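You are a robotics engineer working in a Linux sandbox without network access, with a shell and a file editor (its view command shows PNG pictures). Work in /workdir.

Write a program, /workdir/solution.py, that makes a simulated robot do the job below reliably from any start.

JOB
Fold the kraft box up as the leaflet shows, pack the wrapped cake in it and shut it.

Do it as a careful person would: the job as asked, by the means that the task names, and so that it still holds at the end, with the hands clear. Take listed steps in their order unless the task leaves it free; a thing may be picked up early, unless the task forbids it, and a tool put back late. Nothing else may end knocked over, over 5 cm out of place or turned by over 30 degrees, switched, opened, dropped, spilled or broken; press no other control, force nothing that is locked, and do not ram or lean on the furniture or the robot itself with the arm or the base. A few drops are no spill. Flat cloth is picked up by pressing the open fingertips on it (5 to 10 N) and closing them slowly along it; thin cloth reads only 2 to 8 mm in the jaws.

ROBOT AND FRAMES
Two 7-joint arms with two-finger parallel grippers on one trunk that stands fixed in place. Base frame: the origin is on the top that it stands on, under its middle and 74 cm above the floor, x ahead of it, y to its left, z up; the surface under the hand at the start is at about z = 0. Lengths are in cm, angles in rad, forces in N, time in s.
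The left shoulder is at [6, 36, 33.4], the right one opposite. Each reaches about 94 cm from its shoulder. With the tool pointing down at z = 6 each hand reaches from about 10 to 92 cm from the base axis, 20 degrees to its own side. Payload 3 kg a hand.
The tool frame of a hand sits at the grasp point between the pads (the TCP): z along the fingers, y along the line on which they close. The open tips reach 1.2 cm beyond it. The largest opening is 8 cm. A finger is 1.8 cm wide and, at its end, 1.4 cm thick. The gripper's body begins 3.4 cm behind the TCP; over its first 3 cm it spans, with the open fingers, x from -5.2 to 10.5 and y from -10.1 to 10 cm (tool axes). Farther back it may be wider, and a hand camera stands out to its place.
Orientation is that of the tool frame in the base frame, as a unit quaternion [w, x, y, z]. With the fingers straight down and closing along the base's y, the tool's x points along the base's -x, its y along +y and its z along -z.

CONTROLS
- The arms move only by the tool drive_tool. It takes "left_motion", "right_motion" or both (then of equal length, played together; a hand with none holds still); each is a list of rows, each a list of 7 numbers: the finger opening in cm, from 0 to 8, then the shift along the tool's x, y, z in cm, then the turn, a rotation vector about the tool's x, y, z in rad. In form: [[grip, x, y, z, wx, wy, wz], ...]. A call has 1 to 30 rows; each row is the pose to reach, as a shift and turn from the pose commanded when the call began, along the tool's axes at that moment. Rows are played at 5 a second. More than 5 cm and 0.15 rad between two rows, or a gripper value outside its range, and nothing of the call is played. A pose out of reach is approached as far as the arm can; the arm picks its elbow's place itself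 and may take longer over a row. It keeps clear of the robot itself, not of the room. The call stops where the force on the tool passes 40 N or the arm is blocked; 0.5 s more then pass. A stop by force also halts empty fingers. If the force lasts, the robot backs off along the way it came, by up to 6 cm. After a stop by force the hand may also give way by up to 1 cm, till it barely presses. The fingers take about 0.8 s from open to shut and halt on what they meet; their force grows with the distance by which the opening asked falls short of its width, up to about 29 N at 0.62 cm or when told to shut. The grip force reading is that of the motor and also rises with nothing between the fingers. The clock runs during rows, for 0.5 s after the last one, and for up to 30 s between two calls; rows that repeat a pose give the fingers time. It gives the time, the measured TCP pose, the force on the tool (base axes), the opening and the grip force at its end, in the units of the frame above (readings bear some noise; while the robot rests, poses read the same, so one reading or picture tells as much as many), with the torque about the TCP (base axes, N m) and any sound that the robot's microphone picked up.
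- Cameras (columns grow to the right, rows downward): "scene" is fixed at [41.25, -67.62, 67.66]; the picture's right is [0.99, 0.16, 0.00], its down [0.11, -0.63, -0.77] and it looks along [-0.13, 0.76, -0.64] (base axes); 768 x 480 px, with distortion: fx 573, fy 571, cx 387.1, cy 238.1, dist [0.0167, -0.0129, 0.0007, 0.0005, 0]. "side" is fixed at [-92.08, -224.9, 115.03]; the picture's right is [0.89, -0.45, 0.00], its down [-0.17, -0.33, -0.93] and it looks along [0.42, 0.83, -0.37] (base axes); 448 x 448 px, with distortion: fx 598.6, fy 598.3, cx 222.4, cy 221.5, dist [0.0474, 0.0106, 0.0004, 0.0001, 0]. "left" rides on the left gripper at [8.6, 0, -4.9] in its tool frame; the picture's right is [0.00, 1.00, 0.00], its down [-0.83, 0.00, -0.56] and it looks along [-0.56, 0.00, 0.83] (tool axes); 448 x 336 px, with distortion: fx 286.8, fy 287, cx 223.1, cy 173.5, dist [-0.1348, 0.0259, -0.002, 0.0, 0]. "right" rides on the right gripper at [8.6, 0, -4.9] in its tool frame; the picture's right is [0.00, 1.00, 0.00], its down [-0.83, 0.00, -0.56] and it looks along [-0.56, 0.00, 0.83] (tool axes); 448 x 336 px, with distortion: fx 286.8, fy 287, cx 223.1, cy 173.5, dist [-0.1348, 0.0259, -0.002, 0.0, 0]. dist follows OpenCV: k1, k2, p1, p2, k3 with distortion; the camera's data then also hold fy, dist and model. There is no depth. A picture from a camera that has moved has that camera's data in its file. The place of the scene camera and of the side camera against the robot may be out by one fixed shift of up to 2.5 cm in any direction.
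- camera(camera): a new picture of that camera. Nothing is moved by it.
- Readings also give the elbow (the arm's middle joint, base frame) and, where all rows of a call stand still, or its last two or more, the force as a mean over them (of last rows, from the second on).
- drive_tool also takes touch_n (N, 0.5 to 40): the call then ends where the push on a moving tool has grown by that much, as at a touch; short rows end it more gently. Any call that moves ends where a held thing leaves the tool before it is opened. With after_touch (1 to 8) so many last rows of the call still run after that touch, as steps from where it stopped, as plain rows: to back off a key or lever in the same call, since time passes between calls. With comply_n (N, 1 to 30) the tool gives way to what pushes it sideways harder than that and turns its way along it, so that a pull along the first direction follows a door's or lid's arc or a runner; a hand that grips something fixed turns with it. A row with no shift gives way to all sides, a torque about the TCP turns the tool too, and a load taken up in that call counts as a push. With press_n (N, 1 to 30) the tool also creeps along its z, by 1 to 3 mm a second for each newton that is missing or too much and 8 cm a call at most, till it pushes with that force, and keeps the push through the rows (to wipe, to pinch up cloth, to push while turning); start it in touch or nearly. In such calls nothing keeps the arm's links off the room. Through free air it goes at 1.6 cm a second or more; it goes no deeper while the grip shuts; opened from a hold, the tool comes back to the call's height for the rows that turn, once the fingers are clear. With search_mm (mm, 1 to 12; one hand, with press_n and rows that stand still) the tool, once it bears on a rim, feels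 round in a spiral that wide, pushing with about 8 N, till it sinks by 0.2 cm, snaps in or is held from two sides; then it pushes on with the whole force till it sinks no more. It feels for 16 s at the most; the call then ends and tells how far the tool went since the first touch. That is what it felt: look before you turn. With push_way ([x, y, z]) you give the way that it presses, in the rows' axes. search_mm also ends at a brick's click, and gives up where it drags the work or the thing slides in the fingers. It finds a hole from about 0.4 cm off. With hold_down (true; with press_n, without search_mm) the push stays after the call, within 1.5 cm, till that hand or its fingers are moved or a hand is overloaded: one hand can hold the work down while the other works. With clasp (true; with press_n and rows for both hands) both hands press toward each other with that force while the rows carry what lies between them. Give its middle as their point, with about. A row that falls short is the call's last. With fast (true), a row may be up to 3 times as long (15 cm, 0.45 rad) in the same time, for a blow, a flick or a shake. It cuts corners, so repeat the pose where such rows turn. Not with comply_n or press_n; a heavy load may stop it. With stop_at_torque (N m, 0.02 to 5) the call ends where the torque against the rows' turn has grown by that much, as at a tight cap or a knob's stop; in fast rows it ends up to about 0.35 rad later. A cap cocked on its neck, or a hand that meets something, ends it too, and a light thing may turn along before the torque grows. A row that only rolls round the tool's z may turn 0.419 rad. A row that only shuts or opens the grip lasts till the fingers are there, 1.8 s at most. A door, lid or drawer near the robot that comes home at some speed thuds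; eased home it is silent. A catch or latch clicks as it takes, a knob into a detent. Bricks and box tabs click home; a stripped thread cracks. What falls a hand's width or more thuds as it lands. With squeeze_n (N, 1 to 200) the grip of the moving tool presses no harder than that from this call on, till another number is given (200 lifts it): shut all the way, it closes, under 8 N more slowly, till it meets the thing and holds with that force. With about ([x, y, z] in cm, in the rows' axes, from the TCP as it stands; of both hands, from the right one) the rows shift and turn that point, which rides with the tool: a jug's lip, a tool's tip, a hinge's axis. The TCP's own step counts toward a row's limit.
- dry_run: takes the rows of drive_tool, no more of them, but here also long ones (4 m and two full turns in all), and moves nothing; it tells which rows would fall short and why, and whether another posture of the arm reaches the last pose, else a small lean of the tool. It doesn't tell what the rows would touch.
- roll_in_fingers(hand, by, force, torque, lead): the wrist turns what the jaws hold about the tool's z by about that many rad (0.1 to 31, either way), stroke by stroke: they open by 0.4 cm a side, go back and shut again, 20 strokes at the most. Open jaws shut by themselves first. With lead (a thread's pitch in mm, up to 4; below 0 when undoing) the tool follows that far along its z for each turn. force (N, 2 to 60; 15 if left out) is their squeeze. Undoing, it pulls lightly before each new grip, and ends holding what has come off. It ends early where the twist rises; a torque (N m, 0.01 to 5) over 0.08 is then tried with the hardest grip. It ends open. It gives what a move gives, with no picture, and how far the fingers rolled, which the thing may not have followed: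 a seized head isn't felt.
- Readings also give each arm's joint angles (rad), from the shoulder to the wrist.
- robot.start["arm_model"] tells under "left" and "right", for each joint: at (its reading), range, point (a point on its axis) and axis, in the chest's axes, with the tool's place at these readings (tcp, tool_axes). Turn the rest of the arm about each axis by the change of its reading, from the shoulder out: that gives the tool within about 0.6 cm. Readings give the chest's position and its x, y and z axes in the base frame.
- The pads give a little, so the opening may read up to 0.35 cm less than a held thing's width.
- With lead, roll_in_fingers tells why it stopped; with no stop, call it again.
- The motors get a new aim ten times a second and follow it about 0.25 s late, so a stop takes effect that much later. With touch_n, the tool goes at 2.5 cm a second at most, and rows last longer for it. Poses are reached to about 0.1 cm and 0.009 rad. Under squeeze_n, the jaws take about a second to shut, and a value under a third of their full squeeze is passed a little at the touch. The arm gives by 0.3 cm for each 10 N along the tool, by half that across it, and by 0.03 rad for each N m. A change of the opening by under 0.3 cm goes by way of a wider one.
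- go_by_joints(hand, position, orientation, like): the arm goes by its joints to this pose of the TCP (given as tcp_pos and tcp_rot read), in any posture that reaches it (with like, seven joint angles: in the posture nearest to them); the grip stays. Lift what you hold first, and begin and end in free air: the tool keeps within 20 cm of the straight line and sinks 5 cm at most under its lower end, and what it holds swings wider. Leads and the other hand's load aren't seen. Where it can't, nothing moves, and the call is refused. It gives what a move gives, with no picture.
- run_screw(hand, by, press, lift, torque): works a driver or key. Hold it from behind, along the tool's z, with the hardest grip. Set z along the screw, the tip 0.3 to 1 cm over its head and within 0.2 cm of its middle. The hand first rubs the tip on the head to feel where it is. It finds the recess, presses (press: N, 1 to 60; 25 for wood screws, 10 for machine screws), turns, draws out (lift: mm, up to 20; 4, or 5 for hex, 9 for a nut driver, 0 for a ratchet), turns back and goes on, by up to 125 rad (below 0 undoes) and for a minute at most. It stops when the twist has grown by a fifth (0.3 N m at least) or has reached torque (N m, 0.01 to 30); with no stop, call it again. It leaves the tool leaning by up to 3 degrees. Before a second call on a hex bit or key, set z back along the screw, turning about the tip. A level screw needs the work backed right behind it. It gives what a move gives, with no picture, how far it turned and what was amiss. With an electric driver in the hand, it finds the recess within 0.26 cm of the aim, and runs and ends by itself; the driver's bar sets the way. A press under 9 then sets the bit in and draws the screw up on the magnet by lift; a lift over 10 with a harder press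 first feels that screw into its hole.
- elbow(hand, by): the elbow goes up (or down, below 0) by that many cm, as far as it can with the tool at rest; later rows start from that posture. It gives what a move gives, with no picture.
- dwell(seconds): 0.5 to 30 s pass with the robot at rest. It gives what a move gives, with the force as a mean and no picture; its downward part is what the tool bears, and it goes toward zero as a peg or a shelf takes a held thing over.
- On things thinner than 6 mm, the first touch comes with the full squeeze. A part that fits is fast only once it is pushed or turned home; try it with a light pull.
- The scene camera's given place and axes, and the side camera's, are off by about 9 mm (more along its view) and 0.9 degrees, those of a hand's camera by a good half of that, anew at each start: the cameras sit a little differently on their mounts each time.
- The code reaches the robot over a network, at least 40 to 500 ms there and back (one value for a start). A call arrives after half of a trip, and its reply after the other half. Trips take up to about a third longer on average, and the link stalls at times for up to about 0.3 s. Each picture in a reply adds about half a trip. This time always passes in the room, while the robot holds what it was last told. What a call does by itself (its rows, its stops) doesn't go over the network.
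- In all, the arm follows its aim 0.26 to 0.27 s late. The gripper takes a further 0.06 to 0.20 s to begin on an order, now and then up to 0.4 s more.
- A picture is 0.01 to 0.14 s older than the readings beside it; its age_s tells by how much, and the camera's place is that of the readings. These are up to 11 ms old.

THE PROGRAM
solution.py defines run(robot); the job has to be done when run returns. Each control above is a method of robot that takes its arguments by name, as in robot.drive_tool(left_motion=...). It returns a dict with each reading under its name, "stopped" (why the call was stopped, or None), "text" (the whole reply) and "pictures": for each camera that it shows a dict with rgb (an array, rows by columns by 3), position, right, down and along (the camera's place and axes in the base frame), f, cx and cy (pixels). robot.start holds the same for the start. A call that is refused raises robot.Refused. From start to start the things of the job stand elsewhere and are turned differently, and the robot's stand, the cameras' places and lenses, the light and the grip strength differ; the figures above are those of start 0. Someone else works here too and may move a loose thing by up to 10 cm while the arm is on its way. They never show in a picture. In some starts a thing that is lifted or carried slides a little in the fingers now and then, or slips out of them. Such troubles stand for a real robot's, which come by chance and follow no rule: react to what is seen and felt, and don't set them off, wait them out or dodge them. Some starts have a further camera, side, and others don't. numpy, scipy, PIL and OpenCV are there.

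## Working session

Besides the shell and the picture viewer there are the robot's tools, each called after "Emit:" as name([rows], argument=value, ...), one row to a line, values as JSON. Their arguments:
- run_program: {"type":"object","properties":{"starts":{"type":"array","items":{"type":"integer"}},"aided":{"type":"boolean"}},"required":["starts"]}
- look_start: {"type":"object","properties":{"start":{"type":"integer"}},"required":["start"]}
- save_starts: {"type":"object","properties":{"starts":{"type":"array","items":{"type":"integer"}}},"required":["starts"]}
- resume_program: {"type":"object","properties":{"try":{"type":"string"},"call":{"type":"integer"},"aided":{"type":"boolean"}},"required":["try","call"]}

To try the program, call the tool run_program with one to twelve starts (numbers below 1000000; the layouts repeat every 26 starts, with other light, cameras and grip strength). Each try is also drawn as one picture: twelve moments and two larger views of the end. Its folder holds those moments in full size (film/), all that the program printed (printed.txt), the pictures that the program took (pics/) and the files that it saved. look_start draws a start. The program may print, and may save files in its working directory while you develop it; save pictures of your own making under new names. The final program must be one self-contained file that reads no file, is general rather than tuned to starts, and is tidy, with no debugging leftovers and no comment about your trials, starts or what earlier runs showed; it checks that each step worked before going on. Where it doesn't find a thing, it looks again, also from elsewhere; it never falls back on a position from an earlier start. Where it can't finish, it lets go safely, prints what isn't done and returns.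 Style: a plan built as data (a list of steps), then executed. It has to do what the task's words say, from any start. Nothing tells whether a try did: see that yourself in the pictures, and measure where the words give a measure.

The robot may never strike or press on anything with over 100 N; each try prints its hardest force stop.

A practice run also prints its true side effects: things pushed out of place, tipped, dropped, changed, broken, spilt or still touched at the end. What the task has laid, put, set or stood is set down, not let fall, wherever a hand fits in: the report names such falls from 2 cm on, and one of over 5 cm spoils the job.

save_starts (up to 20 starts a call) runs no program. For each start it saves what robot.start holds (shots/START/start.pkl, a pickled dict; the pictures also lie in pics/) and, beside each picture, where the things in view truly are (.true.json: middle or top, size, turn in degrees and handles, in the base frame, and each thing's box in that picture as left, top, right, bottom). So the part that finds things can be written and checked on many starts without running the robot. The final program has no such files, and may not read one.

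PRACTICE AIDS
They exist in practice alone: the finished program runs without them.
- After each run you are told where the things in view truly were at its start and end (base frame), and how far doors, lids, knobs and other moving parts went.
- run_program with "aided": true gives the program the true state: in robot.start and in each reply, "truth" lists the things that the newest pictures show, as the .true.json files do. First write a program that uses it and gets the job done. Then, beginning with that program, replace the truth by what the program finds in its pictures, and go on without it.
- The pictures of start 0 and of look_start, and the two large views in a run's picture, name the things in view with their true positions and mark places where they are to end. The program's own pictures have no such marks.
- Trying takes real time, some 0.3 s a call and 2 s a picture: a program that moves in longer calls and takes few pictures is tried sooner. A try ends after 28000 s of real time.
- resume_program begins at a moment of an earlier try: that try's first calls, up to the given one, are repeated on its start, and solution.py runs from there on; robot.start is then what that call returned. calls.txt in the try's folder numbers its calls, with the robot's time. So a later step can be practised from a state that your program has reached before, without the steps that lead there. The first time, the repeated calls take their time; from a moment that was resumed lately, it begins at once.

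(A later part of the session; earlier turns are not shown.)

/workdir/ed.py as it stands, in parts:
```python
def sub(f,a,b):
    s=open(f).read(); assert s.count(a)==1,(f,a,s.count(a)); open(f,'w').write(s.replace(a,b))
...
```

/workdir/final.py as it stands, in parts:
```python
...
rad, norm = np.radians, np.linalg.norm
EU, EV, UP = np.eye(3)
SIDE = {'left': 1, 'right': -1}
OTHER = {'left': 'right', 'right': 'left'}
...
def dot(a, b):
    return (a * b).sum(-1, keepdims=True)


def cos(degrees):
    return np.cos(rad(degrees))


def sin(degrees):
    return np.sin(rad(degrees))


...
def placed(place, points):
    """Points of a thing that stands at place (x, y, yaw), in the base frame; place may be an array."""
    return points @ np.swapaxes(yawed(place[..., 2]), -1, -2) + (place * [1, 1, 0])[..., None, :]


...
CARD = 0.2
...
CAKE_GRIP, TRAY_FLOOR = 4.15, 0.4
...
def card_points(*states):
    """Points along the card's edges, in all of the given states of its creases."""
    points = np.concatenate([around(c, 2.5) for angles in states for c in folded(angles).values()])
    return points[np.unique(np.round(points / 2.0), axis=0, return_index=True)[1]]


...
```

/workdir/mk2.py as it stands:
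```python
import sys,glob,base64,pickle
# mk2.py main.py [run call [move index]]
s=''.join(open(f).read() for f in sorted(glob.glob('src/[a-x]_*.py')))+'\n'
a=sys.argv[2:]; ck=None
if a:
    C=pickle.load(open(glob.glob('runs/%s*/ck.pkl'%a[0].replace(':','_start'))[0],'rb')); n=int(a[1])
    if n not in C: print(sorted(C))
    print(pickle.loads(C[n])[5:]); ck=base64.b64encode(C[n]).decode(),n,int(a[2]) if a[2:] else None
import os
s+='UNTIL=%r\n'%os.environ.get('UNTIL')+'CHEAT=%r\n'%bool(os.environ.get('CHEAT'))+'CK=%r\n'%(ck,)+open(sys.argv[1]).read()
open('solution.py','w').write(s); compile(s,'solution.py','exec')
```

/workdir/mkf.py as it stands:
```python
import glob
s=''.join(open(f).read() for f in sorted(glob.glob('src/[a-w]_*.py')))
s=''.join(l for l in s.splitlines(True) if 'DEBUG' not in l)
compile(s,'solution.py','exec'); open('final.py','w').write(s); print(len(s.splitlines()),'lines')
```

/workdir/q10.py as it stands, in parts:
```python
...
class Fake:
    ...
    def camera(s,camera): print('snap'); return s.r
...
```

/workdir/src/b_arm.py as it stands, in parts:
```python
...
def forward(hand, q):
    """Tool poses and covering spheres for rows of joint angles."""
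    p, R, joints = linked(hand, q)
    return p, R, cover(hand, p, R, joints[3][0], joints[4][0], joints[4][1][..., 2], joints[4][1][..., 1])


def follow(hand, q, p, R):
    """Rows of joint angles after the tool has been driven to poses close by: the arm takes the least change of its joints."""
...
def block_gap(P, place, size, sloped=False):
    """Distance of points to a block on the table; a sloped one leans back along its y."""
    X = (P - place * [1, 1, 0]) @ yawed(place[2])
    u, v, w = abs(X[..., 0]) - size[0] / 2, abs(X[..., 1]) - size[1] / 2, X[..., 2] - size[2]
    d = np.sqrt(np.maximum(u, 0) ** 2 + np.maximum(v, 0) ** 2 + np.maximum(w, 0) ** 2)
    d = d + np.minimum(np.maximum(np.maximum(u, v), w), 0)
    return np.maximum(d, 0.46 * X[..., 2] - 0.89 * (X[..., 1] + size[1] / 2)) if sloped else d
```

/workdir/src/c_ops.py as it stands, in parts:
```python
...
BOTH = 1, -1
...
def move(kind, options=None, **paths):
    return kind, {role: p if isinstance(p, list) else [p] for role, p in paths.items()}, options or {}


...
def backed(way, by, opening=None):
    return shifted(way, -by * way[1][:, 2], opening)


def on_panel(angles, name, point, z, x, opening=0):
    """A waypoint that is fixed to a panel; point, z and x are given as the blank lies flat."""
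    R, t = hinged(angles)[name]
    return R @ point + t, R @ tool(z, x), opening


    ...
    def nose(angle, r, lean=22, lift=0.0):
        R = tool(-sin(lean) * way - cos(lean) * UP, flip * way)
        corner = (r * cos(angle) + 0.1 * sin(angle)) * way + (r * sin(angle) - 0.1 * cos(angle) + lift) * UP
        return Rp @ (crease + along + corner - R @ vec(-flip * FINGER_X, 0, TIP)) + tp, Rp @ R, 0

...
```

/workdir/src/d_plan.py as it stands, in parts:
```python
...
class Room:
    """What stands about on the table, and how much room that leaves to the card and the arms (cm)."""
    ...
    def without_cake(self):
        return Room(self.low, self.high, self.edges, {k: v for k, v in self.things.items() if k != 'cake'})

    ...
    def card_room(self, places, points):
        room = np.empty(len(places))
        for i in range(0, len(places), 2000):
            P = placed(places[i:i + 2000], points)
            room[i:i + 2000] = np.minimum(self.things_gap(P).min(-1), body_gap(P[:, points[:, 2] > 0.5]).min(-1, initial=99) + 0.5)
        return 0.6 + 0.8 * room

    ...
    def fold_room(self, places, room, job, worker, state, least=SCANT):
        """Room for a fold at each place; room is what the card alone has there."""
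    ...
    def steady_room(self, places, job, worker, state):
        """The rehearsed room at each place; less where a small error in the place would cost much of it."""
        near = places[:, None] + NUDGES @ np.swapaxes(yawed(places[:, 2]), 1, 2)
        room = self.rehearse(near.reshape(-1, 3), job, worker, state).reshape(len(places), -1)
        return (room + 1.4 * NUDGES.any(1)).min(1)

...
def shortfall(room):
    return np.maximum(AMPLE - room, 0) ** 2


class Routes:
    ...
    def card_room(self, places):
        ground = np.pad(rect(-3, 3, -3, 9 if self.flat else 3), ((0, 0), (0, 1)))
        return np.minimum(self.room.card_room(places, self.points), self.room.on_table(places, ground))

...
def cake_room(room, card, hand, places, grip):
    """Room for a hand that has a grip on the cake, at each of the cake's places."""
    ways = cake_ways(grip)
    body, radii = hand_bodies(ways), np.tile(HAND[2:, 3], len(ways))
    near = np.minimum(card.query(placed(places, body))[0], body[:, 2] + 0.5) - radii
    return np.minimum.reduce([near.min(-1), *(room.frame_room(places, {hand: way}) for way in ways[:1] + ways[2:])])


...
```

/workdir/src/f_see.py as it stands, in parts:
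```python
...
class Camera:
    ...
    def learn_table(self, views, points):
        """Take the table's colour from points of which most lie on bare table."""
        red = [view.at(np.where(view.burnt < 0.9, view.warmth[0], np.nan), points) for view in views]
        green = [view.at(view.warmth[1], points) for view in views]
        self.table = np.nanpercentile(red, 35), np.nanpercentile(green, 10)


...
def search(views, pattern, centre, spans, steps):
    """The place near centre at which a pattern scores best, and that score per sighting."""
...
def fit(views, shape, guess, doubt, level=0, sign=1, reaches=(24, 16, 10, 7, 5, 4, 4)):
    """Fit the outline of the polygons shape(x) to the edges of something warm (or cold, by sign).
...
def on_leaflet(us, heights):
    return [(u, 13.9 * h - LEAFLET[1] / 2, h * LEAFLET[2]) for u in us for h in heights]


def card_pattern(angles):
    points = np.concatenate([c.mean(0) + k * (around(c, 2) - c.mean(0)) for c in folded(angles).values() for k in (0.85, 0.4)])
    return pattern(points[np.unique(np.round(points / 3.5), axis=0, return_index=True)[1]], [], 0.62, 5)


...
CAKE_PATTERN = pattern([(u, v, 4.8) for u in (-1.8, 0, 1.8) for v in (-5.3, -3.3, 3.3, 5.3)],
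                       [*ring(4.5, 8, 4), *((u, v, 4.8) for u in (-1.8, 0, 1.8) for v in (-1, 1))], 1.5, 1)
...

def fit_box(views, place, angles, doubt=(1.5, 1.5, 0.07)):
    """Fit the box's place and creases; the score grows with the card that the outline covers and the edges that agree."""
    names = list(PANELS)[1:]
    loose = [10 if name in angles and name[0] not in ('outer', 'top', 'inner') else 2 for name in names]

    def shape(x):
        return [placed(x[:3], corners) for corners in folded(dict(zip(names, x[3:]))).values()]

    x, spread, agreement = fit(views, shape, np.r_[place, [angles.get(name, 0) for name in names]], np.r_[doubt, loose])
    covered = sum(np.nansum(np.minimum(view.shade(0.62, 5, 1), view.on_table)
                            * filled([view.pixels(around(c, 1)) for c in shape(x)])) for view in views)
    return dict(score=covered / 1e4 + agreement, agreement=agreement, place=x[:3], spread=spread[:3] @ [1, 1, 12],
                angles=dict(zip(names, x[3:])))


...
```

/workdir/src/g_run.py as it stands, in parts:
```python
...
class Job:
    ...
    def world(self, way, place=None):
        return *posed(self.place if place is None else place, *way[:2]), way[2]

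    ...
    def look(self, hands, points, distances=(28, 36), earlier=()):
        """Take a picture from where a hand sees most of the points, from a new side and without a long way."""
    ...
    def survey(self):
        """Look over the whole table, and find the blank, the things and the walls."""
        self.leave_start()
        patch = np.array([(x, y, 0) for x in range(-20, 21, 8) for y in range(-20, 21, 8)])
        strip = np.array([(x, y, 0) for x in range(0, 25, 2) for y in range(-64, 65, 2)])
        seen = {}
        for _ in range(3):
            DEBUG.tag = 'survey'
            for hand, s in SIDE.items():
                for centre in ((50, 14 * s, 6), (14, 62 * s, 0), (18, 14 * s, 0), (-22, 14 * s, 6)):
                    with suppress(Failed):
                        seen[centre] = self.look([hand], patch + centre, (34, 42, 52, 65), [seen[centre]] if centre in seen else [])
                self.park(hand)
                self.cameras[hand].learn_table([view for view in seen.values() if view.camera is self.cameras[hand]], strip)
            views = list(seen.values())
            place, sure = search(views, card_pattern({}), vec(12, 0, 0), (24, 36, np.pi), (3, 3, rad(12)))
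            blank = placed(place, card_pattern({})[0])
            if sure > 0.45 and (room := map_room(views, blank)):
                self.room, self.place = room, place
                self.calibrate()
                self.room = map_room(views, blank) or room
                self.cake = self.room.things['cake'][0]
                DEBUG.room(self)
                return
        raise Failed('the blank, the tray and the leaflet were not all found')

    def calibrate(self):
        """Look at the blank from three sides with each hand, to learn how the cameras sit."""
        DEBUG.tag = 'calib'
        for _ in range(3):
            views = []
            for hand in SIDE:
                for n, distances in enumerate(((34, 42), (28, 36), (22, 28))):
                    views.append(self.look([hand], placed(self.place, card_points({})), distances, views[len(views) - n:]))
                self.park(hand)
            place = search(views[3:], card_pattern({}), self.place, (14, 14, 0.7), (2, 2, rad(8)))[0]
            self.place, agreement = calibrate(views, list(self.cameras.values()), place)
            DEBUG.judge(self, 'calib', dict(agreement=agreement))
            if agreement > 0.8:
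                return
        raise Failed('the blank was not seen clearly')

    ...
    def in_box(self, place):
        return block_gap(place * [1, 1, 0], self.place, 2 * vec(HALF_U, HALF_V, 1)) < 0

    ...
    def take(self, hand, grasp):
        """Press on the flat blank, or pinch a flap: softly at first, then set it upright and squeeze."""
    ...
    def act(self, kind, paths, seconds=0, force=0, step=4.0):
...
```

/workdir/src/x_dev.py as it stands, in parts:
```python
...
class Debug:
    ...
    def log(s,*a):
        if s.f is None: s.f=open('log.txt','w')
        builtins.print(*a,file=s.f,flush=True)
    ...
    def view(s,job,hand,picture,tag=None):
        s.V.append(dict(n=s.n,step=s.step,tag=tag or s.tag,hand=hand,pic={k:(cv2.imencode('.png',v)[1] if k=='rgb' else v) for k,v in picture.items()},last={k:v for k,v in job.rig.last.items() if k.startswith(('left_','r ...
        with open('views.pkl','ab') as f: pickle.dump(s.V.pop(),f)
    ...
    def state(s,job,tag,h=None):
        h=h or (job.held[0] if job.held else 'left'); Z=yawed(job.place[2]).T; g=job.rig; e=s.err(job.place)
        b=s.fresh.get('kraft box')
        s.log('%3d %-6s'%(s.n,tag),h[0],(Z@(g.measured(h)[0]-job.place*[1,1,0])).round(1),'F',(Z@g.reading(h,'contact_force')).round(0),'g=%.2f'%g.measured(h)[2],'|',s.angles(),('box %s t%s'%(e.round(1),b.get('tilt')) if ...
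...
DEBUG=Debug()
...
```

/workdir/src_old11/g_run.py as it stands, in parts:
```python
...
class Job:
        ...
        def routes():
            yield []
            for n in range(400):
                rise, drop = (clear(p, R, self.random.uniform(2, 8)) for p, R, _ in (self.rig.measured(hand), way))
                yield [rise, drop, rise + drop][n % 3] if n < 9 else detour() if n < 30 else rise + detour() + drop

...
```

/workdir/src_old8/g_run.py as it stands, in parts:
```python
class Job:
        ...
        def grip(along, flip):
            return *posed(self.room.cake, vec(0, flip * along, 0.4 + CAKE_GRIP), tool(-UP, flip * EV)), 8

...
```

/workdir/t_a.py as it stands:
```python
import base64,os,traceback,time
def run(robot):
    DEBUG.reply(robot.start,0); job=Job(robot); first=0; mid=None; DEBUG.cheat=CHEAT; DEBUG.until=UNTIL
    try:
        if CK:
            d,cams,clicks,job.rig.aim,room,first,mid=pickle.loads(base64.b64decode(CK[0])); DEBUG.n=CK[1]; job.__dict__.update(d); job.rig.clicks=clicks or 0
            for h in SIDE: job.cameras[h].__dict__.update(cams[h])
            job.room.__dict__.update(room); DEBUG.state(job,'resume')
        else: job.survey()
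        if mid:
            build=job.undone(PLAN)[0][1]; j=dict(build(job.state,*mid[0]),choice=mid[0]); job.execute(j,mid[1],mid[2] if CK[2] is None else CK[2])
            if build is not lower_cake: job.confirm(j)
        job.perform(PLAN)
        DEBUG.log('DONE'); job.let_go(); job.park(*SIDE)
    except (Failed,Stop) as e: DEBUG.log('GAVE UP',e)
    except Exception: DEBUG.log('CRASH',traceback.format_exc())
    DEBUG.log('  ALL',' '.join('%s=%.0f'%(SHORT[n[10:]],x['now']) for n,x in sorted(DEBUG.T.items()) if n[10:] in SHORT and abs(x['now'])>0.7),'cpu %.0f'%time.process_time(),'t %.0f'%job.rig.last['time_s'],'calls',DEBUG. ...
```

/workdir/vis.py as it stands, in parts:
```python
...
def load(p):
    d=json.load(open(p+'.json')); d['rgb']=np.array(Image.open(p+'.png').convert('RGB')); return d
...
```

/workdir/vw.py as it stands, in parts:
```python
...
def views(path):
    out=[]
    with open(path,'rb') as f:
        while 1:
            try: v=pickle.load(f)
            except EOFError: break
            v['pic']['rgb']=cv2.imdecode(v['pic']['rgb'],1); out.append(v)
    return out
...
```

```bash
cd /workdir && python3 mkf.py && awk 'length>120' final.py | wc -l && awk 'length>125' final.py | wc -l; for f in src/[a-w]_*.py; do awk -v f=$f 'length>120 && !/DEBUG/ {print f":"NR": "length}' $f; done | tr '\n' ' '; python3 -c "import black" ; python3 -c "import autopep8"; python3 -c "import yapf"
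```

```text
2098 lines
60
30
src/b_arm.py:7: 121 src/b_arm.py:48: 126 src/b_arm.py:53: 143 src/b_arm.py:115: 127 src/c_ops.py:34: 125 src/c_ops.py:74: 124 src/c_ops.py:88: 121 src/c_ops.py:123: 125 src/c_ops.py:135: 126 src/c_ops.py:177: 123 src/c_ops.py:186: 125 src/c_ops.py:207: 125 src/c_ops.py:244: 129 src/c_ops.py:249: 121 src/c_ops.py:250: 131 src/c_ops.py:252: 134 src/c_ops.py:273: 130 src/c_ops.py:276: 124 src/c_ops.py:309: 126 src/c_ops.py:334: 123 src/d_plan.py:58: 128 src/d_plan.py:73: 131 src/d_plan.py:166: 123 src/d_plan.py:186: 123 src/d_plan.py:254: 123 src/d_plan.py:269: 127 src/d_plan.py:335: 129 src/d_plan.py:355: 135 src/d_plan.py:359: 123 src/d_plan.py:374: 128 src/f_see.py:27: 132 src/f_see.py:125: 122 src/f_see.py:130: 121 src/f_see.py:135: 130 src/f_see.py:140: 124 src/f_see.py:191: 131 src/f_see.py:192: 130 src/f_see.py:196: 131 src/f_see.py:210: 127 src/f_see.py:219: 122 src/f_see.py:223: 122 src/f_see.py:285: 140 src/g_run.py:60: 132 src/g_run.py:92: 122 src/g_run.py:107: 124 src/g_run.py:137: 132 src/g_run.py:139: 124 src/g_run.py:159: 123 src/g_run.py:171: 125 src/g_run.py:180: 130 src/g_run.py:197: 125 src/g_run.py:240: 121 src/g_run.py:252: 132 src/g_run.py:253: 125 src/g_run.py:372: 129 src/g_run.py:440: 129 src/g_run.py:526: 130 src/g_run.py:584: 124 src/g_run.py:631: 121 src/g_run.py:677: 127 Traceback (most recent call last):
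  File "<string>", line 1, in <module>
    import black
ModuleNotFoundError: No module named 'black'
Traceback (most recent call last):
  File "<string>", line 1, in <module>
    import autopep8
ModuleNotFoundError: No module named 'autopep8'
Traceback (most recent call last):
  File "<string>", line 1, in <module>
    import yapf
ModuleNotFoundError: No module named 'yapf'
```

```bash
cd /workdir && cat > wrapl.py <<'E'
import glob,ast,tokenize,io
LIM=120
def breaks(src):
    """per line: candidates (col, depth, indent, kind)"""
    out={}; stack=[]; toks=list(tokenize.generate_tokens(io.StringIO(src).readline))
    for i,t in enumerate(toks):
        if t.type==tokenize.OP and t.string in '([{':
            nxt=toks[i+1]
            stack.append(toks[i+2].start[1] if nxt.type==tokenize.NL else t.end[1])
        elif t.type==tokenize.OP and t.string in ')]}': stack.pop()
        elif stack and t.string==',' and t.type==tokenize.OP and toks[i+1].start[0]==t.start[0] and toks[i+1].type!=tokenize.NL:
            out.setdefault(t.start[0],[]).append((t.end[1],len(stack),stack[-1],1))
        elif stack and t.string in('for',) and t.type==tokenize.NAME and toks[i-1].end[0]==t.start[0] and toks[i-1].type!=tokenize.NL:
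            out.setdefault(t.start[0],[]).append((t.start[1]-1,len(stack),stack[-1],0))
    return out
for f in sorted(glob.glob('src/[a-w]_*.py')):
    src=open(f).read(); B=breaks(src); L=src.split('\n')
    for n,l in enumerate(L,1):
        if len(l)>LIM and 'DEBUG' not in l:
            c=[(d,k,(col if k==0 else -col),col,ind) for col,d,ind,k in B.get(n,[]) if col<=LIM and ind+len(l)-col-1<=LIM and ind<45 and col>ind+8]
            if c:
                *_,col,ind=min(c); L[n-1]=l[:col]+'\n'+' '*ind+l[col+1:]; print('OK\n'+L[n-1])
            else: print('HAND',f+'\n'+l)
    new='\n'.join(L); assert ast.dump(ast.parse(new))==ast.dump(ast.parse(src)); open(f,'w').write(new)
E
cp -r src src_old21 && python3 wrapl.py
```

```text
OK
    + [(0, y, z, 3.0)
       for y in (-7.4, -3.7, 0, 3.7, 7.4) for z in (-6.2, -9)] + [(0, y, -11.6, 3.0) for y in (-6.2, 6.2)]
HAND src/b_arm.py
    """Rows of joint angles after the tool has been driven to poses close by: the arm takes the least change of its joints."""
HAND src/b_arm.py
        q = q + dot(np.swapaxes(J, 1, 2), np.linalg.solve(J @ np.swapaxes(J, 1, 2) + 1e-5 * np.eye(6), miss[..., None]).swapaxes(1, 2))[..., 0]
OK
    d = np.minimum(post(-8, -0.5, 0, 6.4, 5.6),
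                   post(3.2 - 0.4 * z, 0.75 - 0.14 * z, 0, z, np.interp(z, [10, 32], [3.3, 1.1])))
OK
    return dict(moves=moves, states=states, after=after, grasp=grasp, ground=ground, void=void, mishaps=mishaps,
                trust=trust)
OK
    return on_panel(angles, flap, crease + depth * way + end * off * EU, -sin(lean) * along - cos(lean) * way,
                    flip * along)
HAND src/c_ops.py
    """The waypoints from a free flap to the flap as it is held; the first has the jaws at a slant that they can take."""
HAND src/c_ops.py
    """Jaws that close along way and lean out along it; point lies on the line of their tips, across cm beyond its middle."""
OK
    return move('go', work=[nose(a, 4.5)
                            for a in np.linspace(angle - 20, angle / 2 - 15, 4)] + [nose(angle / 2 - 5, 11, 10)])
HAND src/c_ops.py
    """Fold the front wall flat and hold the base by it; push the lid up to it by the tuck flap, so the back wall folds."""
HAND src/c_ops.py
    top = 84 if state.get('front', 0) > 68 else 70  # a lid that has been bent the wrong way needs a sharper crease beside it
OK
        return fold(moves, states, after, grasp, [*FOOTING, (0, 6)],
                    mishaps=[front, {**front, **chain(25, -15, 48)}, after])
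OK
        return astride(s * EU, flip, inner(outer, heading, r),
                       at(HALF_U + height * cos(outer) + 0.1, 0.1 + height * sin(outer)))
OK
    lifts = [(8, jaws(at(21, 3.5), 4, 30, 8)), (4, jaws(at(20.6, 5), 4, 30, 8)),
             (0, jaws(inner(24, 42, 5.2), 4, 28, 8))]
OK
    curl = [jaws(inner(o, h, 5), g / 2, 25, g)
            for o, h, g in ((36, 62, 8), (48, 84, 7), (60, 108, 6), (72, 132, 5), (82, 155, 4))]
OK
    squeeze = [vee(*k) for k in ((76, 152, 4.5, 5.7), (85, 180, 4.3, 5), (89, 210, 4.3, 4), (90, 240, 4.3, 3.3),
                                 (90, 258, 4.3, 3.1))]
OK
    shut = {'back': 85, 'lid': -85, 'front': 85,
            **{(name, s): 90 for name in ('outer', 'top', 'inner', 'front ear', 'back ear')}}
OK
    mishaps[0].update({(ear, s): 64
                       for ear in ('front ear', 'back ear')})  # an ear that has sprung out keeps the wall down
HAND src/c_ops.py
    """Swing the lid up by its tuck flap; then ride it down between the jaws, which bend the flap in behind the front wall."""
HAND src/c_ops.py
    slack = min(50, state['tuck'] - 5)  # the lid has to lean on the back finger before its flap is bent, or the box slides
HAND src/d_plan.py
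        """Distance of points to the walls, a shelf along them and the things; an unseen table may bear tall things anywhere."""
OK
            room[i:i + 2000] = np.minimum(self.things_gap(P).min(-1),
                                          body_gap(P[:, points[:, 2] > 0.5]).min(-1, initial=99) + 0.5)
OK
        grid = np.stack(np.meshgrid(*steps, place[2] + rad(np.arange(0, 10 if self.flat else 360, 10)), indexing='ij'),
                        -1)
OK
        graph = sparse.csr_matrix((np.hstack([9, *costs]),
                                   (np.hstack([first, *rows]), np.hstack([self.start, *columns]))),
HAND src/d_plan.py
            live, spare = live[few], np.minimum(spare[few], room.steady_room(places[live[few]], job, worker, routes.state))
HAND src/d_plan.py
    p[:count] += random.uniform(2, 15, (count, 1)) * (up * UP - (1 - up) * R[:count, :, 2]) + random.normal(0, 1.5, (count, 3))
HAND src/d_plan.py
    """The poses of a hand on its way to a grip, in the cake's frame; after a skew grip the cake is turned square to the jaws."""
OK
    grips = product((0, 2, -2, 3.5, -3.5), BOTH, range(-36, 37, 6),
                    (0, 12, -12, 20, -20)) if slanted else product([0], BOTH, [0], [0])
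OK
        options.append((6 * shortfall(spare) + grip[0] ** 2 / 3 + abs(grip[2]) / 20 + abs(grip[3]) / 4, spare, hand,
                        grip))
HAND src/d_plan.py
    spare = np.array([np.minimum(free, np.maximum(*(cake_room(room, card, hand, places, (0, flip, 0, 0)) for flip in BOTH)) - 1)
OK
    joints = np.array([(0, s * (opening / 2 + y), z)
                       for s in BOTH for y, z in ((0.7, 0.4), (0.9, -0.7), (1.4, -1.9), (1.9, -3.2))])
OK
    seen = sum(np.isfinite(view.at(values, placed(centre, points))) @ abs(weights)
               for view, values in zip(views, images))
HAND src/f_see.py
    """A matrix that turns the corners of polygons into points along their edges, and where each polygon's points end."""
OK
        blocks.append(np.concatenate([np.linspace(a, b, n, endpoint=False)
                                      for a, b, n in zip(own, np.roll(own, -1, 0), counts)]))
HAND src/f_see.py
    """The points on a shape's outline, their outward normals, and how far out the picture's edge lies (nan: none found)."""
OK
    low, high = (np.c_[rect(-size[0] / 2, size[0] / 2, -size[1] / 2, size[1] / 2), np.full(4, place[3] + z)]
                 for z in (0, size[2]))
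OK
    return [placed(place[:3], face)
            for face in (high, *(np.array([low[i - 1], low[i], high[i], high[i - 1]]) for i in range(4)))]
HAND src/f_see.py
    """Points that should lie above a level of warmth, and points that should not; with bias 1 only the former add to the score."""
OK
    points = np.concatenate([c.mean(0) + k * (around(c, 2) - c.mean(0))
                             for c in folded(angles).values() for k in (0.85, 0.4)])
OK
    on_leaflet((-20, -6.8, 6.8, 20), (0.18, 0.46, 0.8)) + on_leaflet((-13.5, 0, 13.5), (0.02, 0.32, 0.62, 0.94)), 0.45,
    2)
HAND src/f_see.py
    """Fit the box's place and creases; the score grows with the card that the outline covers and the edges that agree."""
HAND src/f_see.py
    odd = strip[:, None] & (abs(ys) < np.where(ys > 0, left, right)) & (np.fmin.reduce(shades) > 0.6) & (cKDTree(card).query(ground)[0] > 5)
HAND src/g_run.py
        """Bring a free hand to a waypoint in the base frame, clear of everything; into a tight place it goes in a straight line."""
OK
        return View(self.cameras[hand], picture, np.concatenate([blockers(self.arms(), hand), *fingers]),
                    self.room.edges)
OK
                options.append((seen - 0.03 * way[i] - 0.004 * far + 0.25 * min(novel, 1.6) - 0.5 * (p[i, 0] < 6), hand,
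                                i))
HAND src/g_run.py
                        seen[centre] = self.look([hand], patch + centre, (34, 42, 52, 65), [seen[centre]] if centre in seen else [])
HAND src/g_run.py
                self.cameras[hand].learn_table([view for view in seen.values() if view.camera is self.cameras[hand]], strip)
OK
                    views.append(self.look([hand], placed(self.place, card_points({})), distances,
                                           views[len(views) - n:]))
OK
            return np.argmin([sum(abs(a - angles.get(name, 0)) for name, a in found['angles'].items())
                              for angles in rivals])
HAND src/g_run.py
                fits += [fit_box(views, search(views, card_pattern(angles), self.place, (14, 14, 0.7), (2, 2, rad(8)))[0], angles)
HAND src/g_run.py
        """The bend that the pictures show, if an ear that is yet to be turned is far from where it was, and the best fit."""
HAND src/g_run.py
        return CARD if self.in_box(place) else TRAY_FLOOR * (block_gap(place * [1, 1, 0], *self.room.things['tray']) < 0)
HAND src/g_run.py
        guesses = near, self.room.things['tray'][0], search([view], CAKE_PATTERN, near, (24, 24, np.pi / 2), (1.5, 1.5, rad(15)))[0]
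OK
        agreement, place = max((fit_cake([view], guess, self.floor(guess)) for guess in guesses),
                               key=lambda found: found[0])
OK
                room = self.room.fold_room(here, self.room.card_room(here, card_points(*job['states'])), job, worker,
                                           self.state)
HAND src/g_run.py
        """Move the cake, by a slanted grip, to where a hand can take it upright: if may be, the one that is ready to pack it."""
HAND src/g_run.py
                self.act(kind, {hands[role]: [backed(self.world(way, places[role]), self.slip * (role == 'hold')) for way in path]
HAND src/g_run.py
        """Lift the lid by its flap; if the card goes slack, the flap has slid in the fingers, so draw them further back."""
OK
            self.rig.play({hand: [way, loose, loose, loose, backed(shifted(loose, lift * UP), 6 - lift)]},
                          squeeze_n=200)
OK
    ('lift the tuck flap and the front wall', lift_flap, ('tuck', 'front'), (0, 0.5, -0.5, 1, -1), BOTH, STAYS,
     (True, False)),
```

```bash
cd /workdir && cat > /tmp/e3.py <<'E'
from ed import *
f='src/b_arm.py'
sub(f,"""    + [(0, y, z, 3.0)
       for y in (-7.4, -3.7, 0, 3.7, 7.4) for z in (-6.2, -9)] + [(0, y, -11.6, 3.0) for y in (-6.2, 6.2)]""",
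"""    + [(0, y, z, 3.0) for y in (-7.4, -3.7, 0, 3.7, 7.4) for z in (-6.2, -9)]
    + [(0, y, -11.6, 3.0) for y in (-6.2, 6.2)]""")
sub(f,"Rows of joint angles after the tool has been driven to poses close by: the arm takes the least change of its joints.","Rows of joint angles after the tool has been driven to poses close by, with the least change of the joints.")
sub(f,"""        q = q + dot(np.swapaxes(J, 1, 2), np.linalg.solve(J @ np.swapaxes(J, 1, 2) + 1e-5 * np.eye(6), miss[..., None]).swapaxes(1, 2))[..., 0]""",
"""        JT = np.swapaxes(J, 1, 2)
        q = q + (JT @ np.linalg.solve(J @ JT + 1e-5 * np.eye(6), miss[..., None]))[..., 0]""")
f='src/c_ops.py'
sub(f,"""    return on_panel(angles, flap, crease + depth * way + end * off * EU, -sin(lean) * along - cos(lean) * way,
                    flip * along)""","""    point = crease + depth * way + end * off * EU
    return on_panel(angles, flap, point, -sin(lean) * along - cos(lean) * way, flip * along)""")
sub(f,"The waypoints from a free flap to the flap as it is held; the first has the jaws at a slant that they can take.","The waypoints from a free flap to the flap as it is held; the first slants the jaws as far as they can.")
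sub(f,"Jaws that close along way and lean out along it; point lies on the line of their tips, across cm beyond its middle.","Jaws that close and lean along way; point lies on the line of their tips, across cm beyond its middle.")
sub(f,"""    return move('go', work=[nose(a, 4.5)
                            for a in np.linspace(angle - 20, angle / 2 - 15, 4)] + [nose(angle / 2 - 5, 11, 10)])""",
"""    back = [nose(a, 4.5) for a in np.linspace(angle - 20, angle / 2 - 15, 4)]
    return move('go', work=[*back, nose(angle / 2 - 5, 11, 10)])""")
sub(f,"Fold the front wall flat and hold the base by it; push the lid up to it by the tuck flap, so the back wall folds.","Fold the front wall flat and hold the base by it; push the lid up to it, so that the back wall folds.")
sub(f,"""    top = 84 if state.get('front', 0) > 68 else 70  # a lid that has been bent the wrong way needs a sharper crease beside it""",
"""    # A lid that has been bent the wrong way needs a sharper crease beside it.
    top = 84 if state.get('front', 0) > 68 else 70""")
sub(f,"""    mishaps[0].update({(ear, s): 64
                       for ear in ('front ear', 'back ear')})  # an ear that has sprung out keeps the wall down""",
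"""    # An ear that has sprung out keeps the wall down.
    mishaps[0].update({(ear, s): 64 for ear in ('front ear', 'back ear')})""")
sub(f,"Swing the lid up by its tuck flap; then ride it down between the jaws, which bend the flap in behind the front wall.","Swing the lid up by its flap; then ride it down between the jaws, which bend the flap in behind the wall.")
sub(f,"""    slack = min(50, state['tuck'] - 5)  # the lid has to lean on the back finger before its flap is bent, or the box slides""",
"""    # The lid has to lean on the back finger before its flap is bent, or the box slides.
    slack = min(50, state['tuck'] - 5)""")
f='src/d_plan.py'
sub(f,"Distance of points to the walls, a shelf along them and the things; an unseen table may bear tall things anywhere.","Distance of points to the walls, a shelf and the things; an unseen table may bear tall things anywhere.")
sub(f,"""        grid = np.stack(np.meshgrid(*steps, place[2] + rad(np.arange(0, 10 if self.flat else 360, 10)), indexing='ij'),
                        -1)""","""        yaws = place[2] + rad(np.arange(0, 10 if self.flat else 360, 10))
        grid = np.stack(np.meshgrid(*steps, yaws, indexing='ij'), -1)""")
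sub(f,"""            live, spare = live[few], np.minimum(spare[few], room.steady_room(places[live[few]], job, worker, routes.state))""",
"""            live = live[few]
            spare = np.minimum(spare[few], room.steady_room(places[live], job, worker, routes.state))""")
sub(f,"""    p[:count] += random.uniform(2, 15, (count, 1)) * (up * UP - (1 - up) * R[:count, :, 2]) + random.normal(0, 1.5, (count, 3))""",
"""    p[:count] += random.uniform(2, 15, (count, 1)) * (up * UP - (1 - up) * R[:count, :, 2])
    p[:count] += random.normal(0, 1.5, (count, 3))""")
sub(f,"The poses of a hand on its way to a grip, in the cake's frame; after a skew grip the cake is turned square to the jaws.","The poses of a hand on its way to a grip, in the cake's frame; a skew grip turns the cake square to the jaws.")
sub(f,"""    grips = product((0, 2, -2, 3.5, -3.5), BOTH, range(-36, 37, 6),
                    (0, 12, -12, 20, -20)) if slanted else product([0], BOTH, [0], [0])""",
"""    upright = [0], BOTH, [0], [0]
    grips = product(*((0, 2, -2, 3.5, -3.5), BOTH, range(-36, 37, 6), (0, 12, -12, 20, -20)) if slanted else upright)""")
sub(f,"""        options.append((6 * shortfall(spare) + grip[0] ** 2 / 3 + abs(grip[2]) / 20 + abs(grip[3]) / 4, spare, hand,
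                        grip))""","""        cost = 6 * shortfall(spare) + grip[0] ** 2 / 3 + abs(grip[2]) / 20 + abs(grip[3]) / 4
        options.append((cost, spare, hand, grip))""")
sub(f,"""    spare = np.array([np.minimum(free, np.maximum(*(cake_room(room, card, hand, places, (0, flip, 0, 0)) for flip in BOTH)) - 1)
                      for hand in (second, OTHER[second])])""",
"""    upright = [[cake_room(room, card, hand, places, (0, flip, 0, 0)) for flip in BOTH]
               for hand in (second, OTHER[second])]
    spare = np.minimum(free, np.max(upright, 1) - 1)""")
f='src/f_see.py'
sub(f,"A matrix that turns the corners of polygons into points along their edges, and where each polygon's points end.","A matrix that turns the corners of polygons into points along their edges, and where each polygon ends.")
sub(f,"The points on a shape's outline, their outward normals, and how far out the picture's edge lies (nan: none found).","The points on a shape's outline, their outward normals, and how far out the picture's edge lies, if any.")
sub(f,"Points that should lie above a level of warmth, and points that should not; with bias 1 only the former add to the score.","Points that should lie above a level of warmth, and points that should not; with bias 1 only the former gain.")
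sub(f,"""    on_leaflet((-20, -6.8, 6.8, 20), (0.18, 0.46, 0.8)) + on_leaflet((-13.5, 0, 13.5), (0.02, 0.32, 0.62, 0.94)), 0.45,
    2)""","""    on_leaflet((-20, -6.8, 6.8, 20), (0.18, 0.46, 0.8)) + on_leaflet((-13.5, 0, 13.5), (0.02, 0.32, 0.62, 0.94)),
    0.45, 2)""")
sub(f,"Fit the box's place and creases; the score grows with the card that the outline covers and the edges that agree.","Fit the box's place and creases; the score grows with the card that is covered and the edges that agree.")
sub(f,"""    odd = strip[:, None] & (abs(ys) < np.where(ys > 0, left, right)) & (np.fmin.reduce(shades) > 0.6) & (cKDTree(card).query(ground)[0] > 5)""",
"""    odd = strip[:, None] & (abs(ys) < np.where(ys > 0, left, right))
    odd &= (np.fmin.reduce(shades) > 0.6) & (cKDTree(card).query(ground)[0] > 5)""")
sub(f,"""def fit_box(views""",'''def search_box(views, place, angles):
    """Where the box is, roughly, if it has been moved from a place."""
    return search(views, card_pattern(angles), place, (14, 14, 0.7), (2, 2, rad(8)))[0]


def fit_box(views''')
f='src/g_run.py'
sub(f,"Bring a free hand to a waypoint in the base frame, clear of everything; into a tight place it goes in a straight line.","Bring a free hand to a waypoint in the base frame, clear of everything, and straight into a tight place.")
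sub(f,"""                options.append((seen - 0.03 * way[i] - 0.004 * far + 0.25 * min(novel, 1.6) - 0.5 * (p[i, 0] < 6), hand,
                                i))""","""                worth = seen - 0.03 * way[i] - 0.004 * far + 0.25 * min(novel, 1.6) - 0.5 * (p[i, 0] < 6)
                options.append((worth, hand, i))""")
sub(f,"""                    with suppress(Failed):
                        seen[centre] = self.look([hand], patch + centre, (34, 42, 52, 65), [seen[centre]] if centre in seen else [])""",
"""                    earlier = [seen[centre]] if centre in seen else []
                    with suppress(Failed):
                        seen[centre] = self.look([hand], patch + centre, (34, 42, 52, 65), earlier)""")
sub(f,"""                self.cameras[hand].learn_table([view for view in seen.values() if view.camera is self.cameras[hand]], strip)""",
"""                camera = self.cameras[hand]
                camera.learn_table([view for view in seen.values() if view.camera is camera], strip)""")
sub(f,"""                fits += [fit_box(views, search(views, card_pattern(angles), self.place, (14, 14, 0.7), (2, 2, rad(8)))[0], angles)
                         for angles in rivals]""","""                fits += [fit_box(views, search_box(views, self.place, angles), angles) for angles in rivals]""")
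sub(f,"search(views[3:], card_pattern({}), self.place, (14, 14, 0.7), (2, 2, rad(8)))[0]","search_box(views[3:], self.place, {})")
sub(f,"The bend that the pictures show, if an ear that is yet to be turned is far from where it was, and the best fit.","The bend, if an ear that is yet to be turned is seen far from where it was, and the best fit.")
sub(f,"""        return CARD if self.in_box(place) else TRAY_FLOOR * (block_gap(place * [1, 1, 0], *self.room.things['tray']) < 0)""",
"""        on_tray = block_gap(place * [1, 1, 0], *self.room.things['tray']) < 0
        return CARD if self.in_box(place) else TRAY_FLOOR * on_tray""")
sub(f,"""        guesses = near, self.room.things['tray'][0], search([view], CAKE_PATTERN, near, (24, 24, np.pi / 2), (1.5, 1.5, rad(15)))[0]""",
"""        likely = search([view], CAKE_PATTERN, near, (24, 24, np.pi / 2), (1.5, 1.5, rad(15)))[0]
        guesses = near, self.room.things['tray'][0], likely""")
sub(f,"""                room = self.room.fold_room(here, self.room.card_room(here, card_points(*job['states'])), job, worker,
                                           self.state)""","""                room = self.room.card_room(here, card_points(*job['states']))
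                room = self.room.fold_room(here, room, job, worker, self.state)""")
sub(f,"Move the cake, by a slanted grip, to where a hand can take it upright: if may be, the one that is ready to pack it.","Move the cake, by a slanted grip, to where a hand can take it upright: preferably the taker.")
sub(f,"""                self.act(kind, {hands[role]: [backed(self.world(way, places[role]), self.slip * (role == 'hold')) for way in path]
                                for role, path in paths.items()}, **options)""","""                slips = {'work': 0, 'hold': self.slip}
                self.act(kind, {hands[role]: [backed(self.world(way, places[role]), slips[role]) for way in path]
                                for role, path in paths.items()}, **options)""")
sub(f,"Lift the lid by its flap; if the card goes slack, the flap has slid in the fingers, so draw them further back.","Lift the lid by its flap; if the card goes slack, the flap has slid in the fingers, so draw them back.")
E
PYTHONPATH=. python3 /tmp/e3.py && python3 mkf.py && awk 'length>120' final.py; cat > q84.py <<'E'
from vb import *
import pickle
DEBUG.log=lambda *a:None
O={}; exec(''.join(open(f).read() for f in sorted(glob.glob('src_old21/[a-x]_*.py'))),O)
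q=np.array([[0.035, -0.113, 0.005, 2.297, 0.0, 0.958, 0.04]]*3); p,R,_=forward('left',q)
print(abs(follow('left',q,p+2,R)-O['follow']('left',q,p+2,R)).max())
d='runs/078_start183'; C=pickle.load(open(d+'/ck.pkl','rb'))
n=[int(l.split()[1]) for l in open(d+'/log.txt') if l.startswith('CK') and 'lower_cake' in l][0]
dd,cams,clicks,aim,room,step,mid=pickle.loads(C[n]); r=Room(); room.pop('parked'); r.__dict__.update(room); r=r.without_cake()
card=cKDTree(placed(dd['place'],card_points(dd['state'])))
for G in (globals(),O):
    g=G['best_grip'](r,card,dd['cake'],SIDE,True); print(g,G['best_grip'](r,card,dd['cake'],SIDE,False),G['resting_place'](r,card,dd['cake'],g[1],g[2],g[1]))
E
python3 q84.py; python3 mk2.py t_a.py
```

```text
2146 lines
4.336808689942018e-19
(np.float64(1.35), 'right', (0, -1, 30, 0)) (np.float64(-6.032686024259322), 'right', (0, -1, 0, 0)) [ 35.   -55.    -1.58]
(np.float64(1.35), 'right', (0, -1, 30, 0)) (np.float64(-6.032686024259322), 'right', (0, -1, 0, 0)) [ 35.   -55.    -1.58]
```

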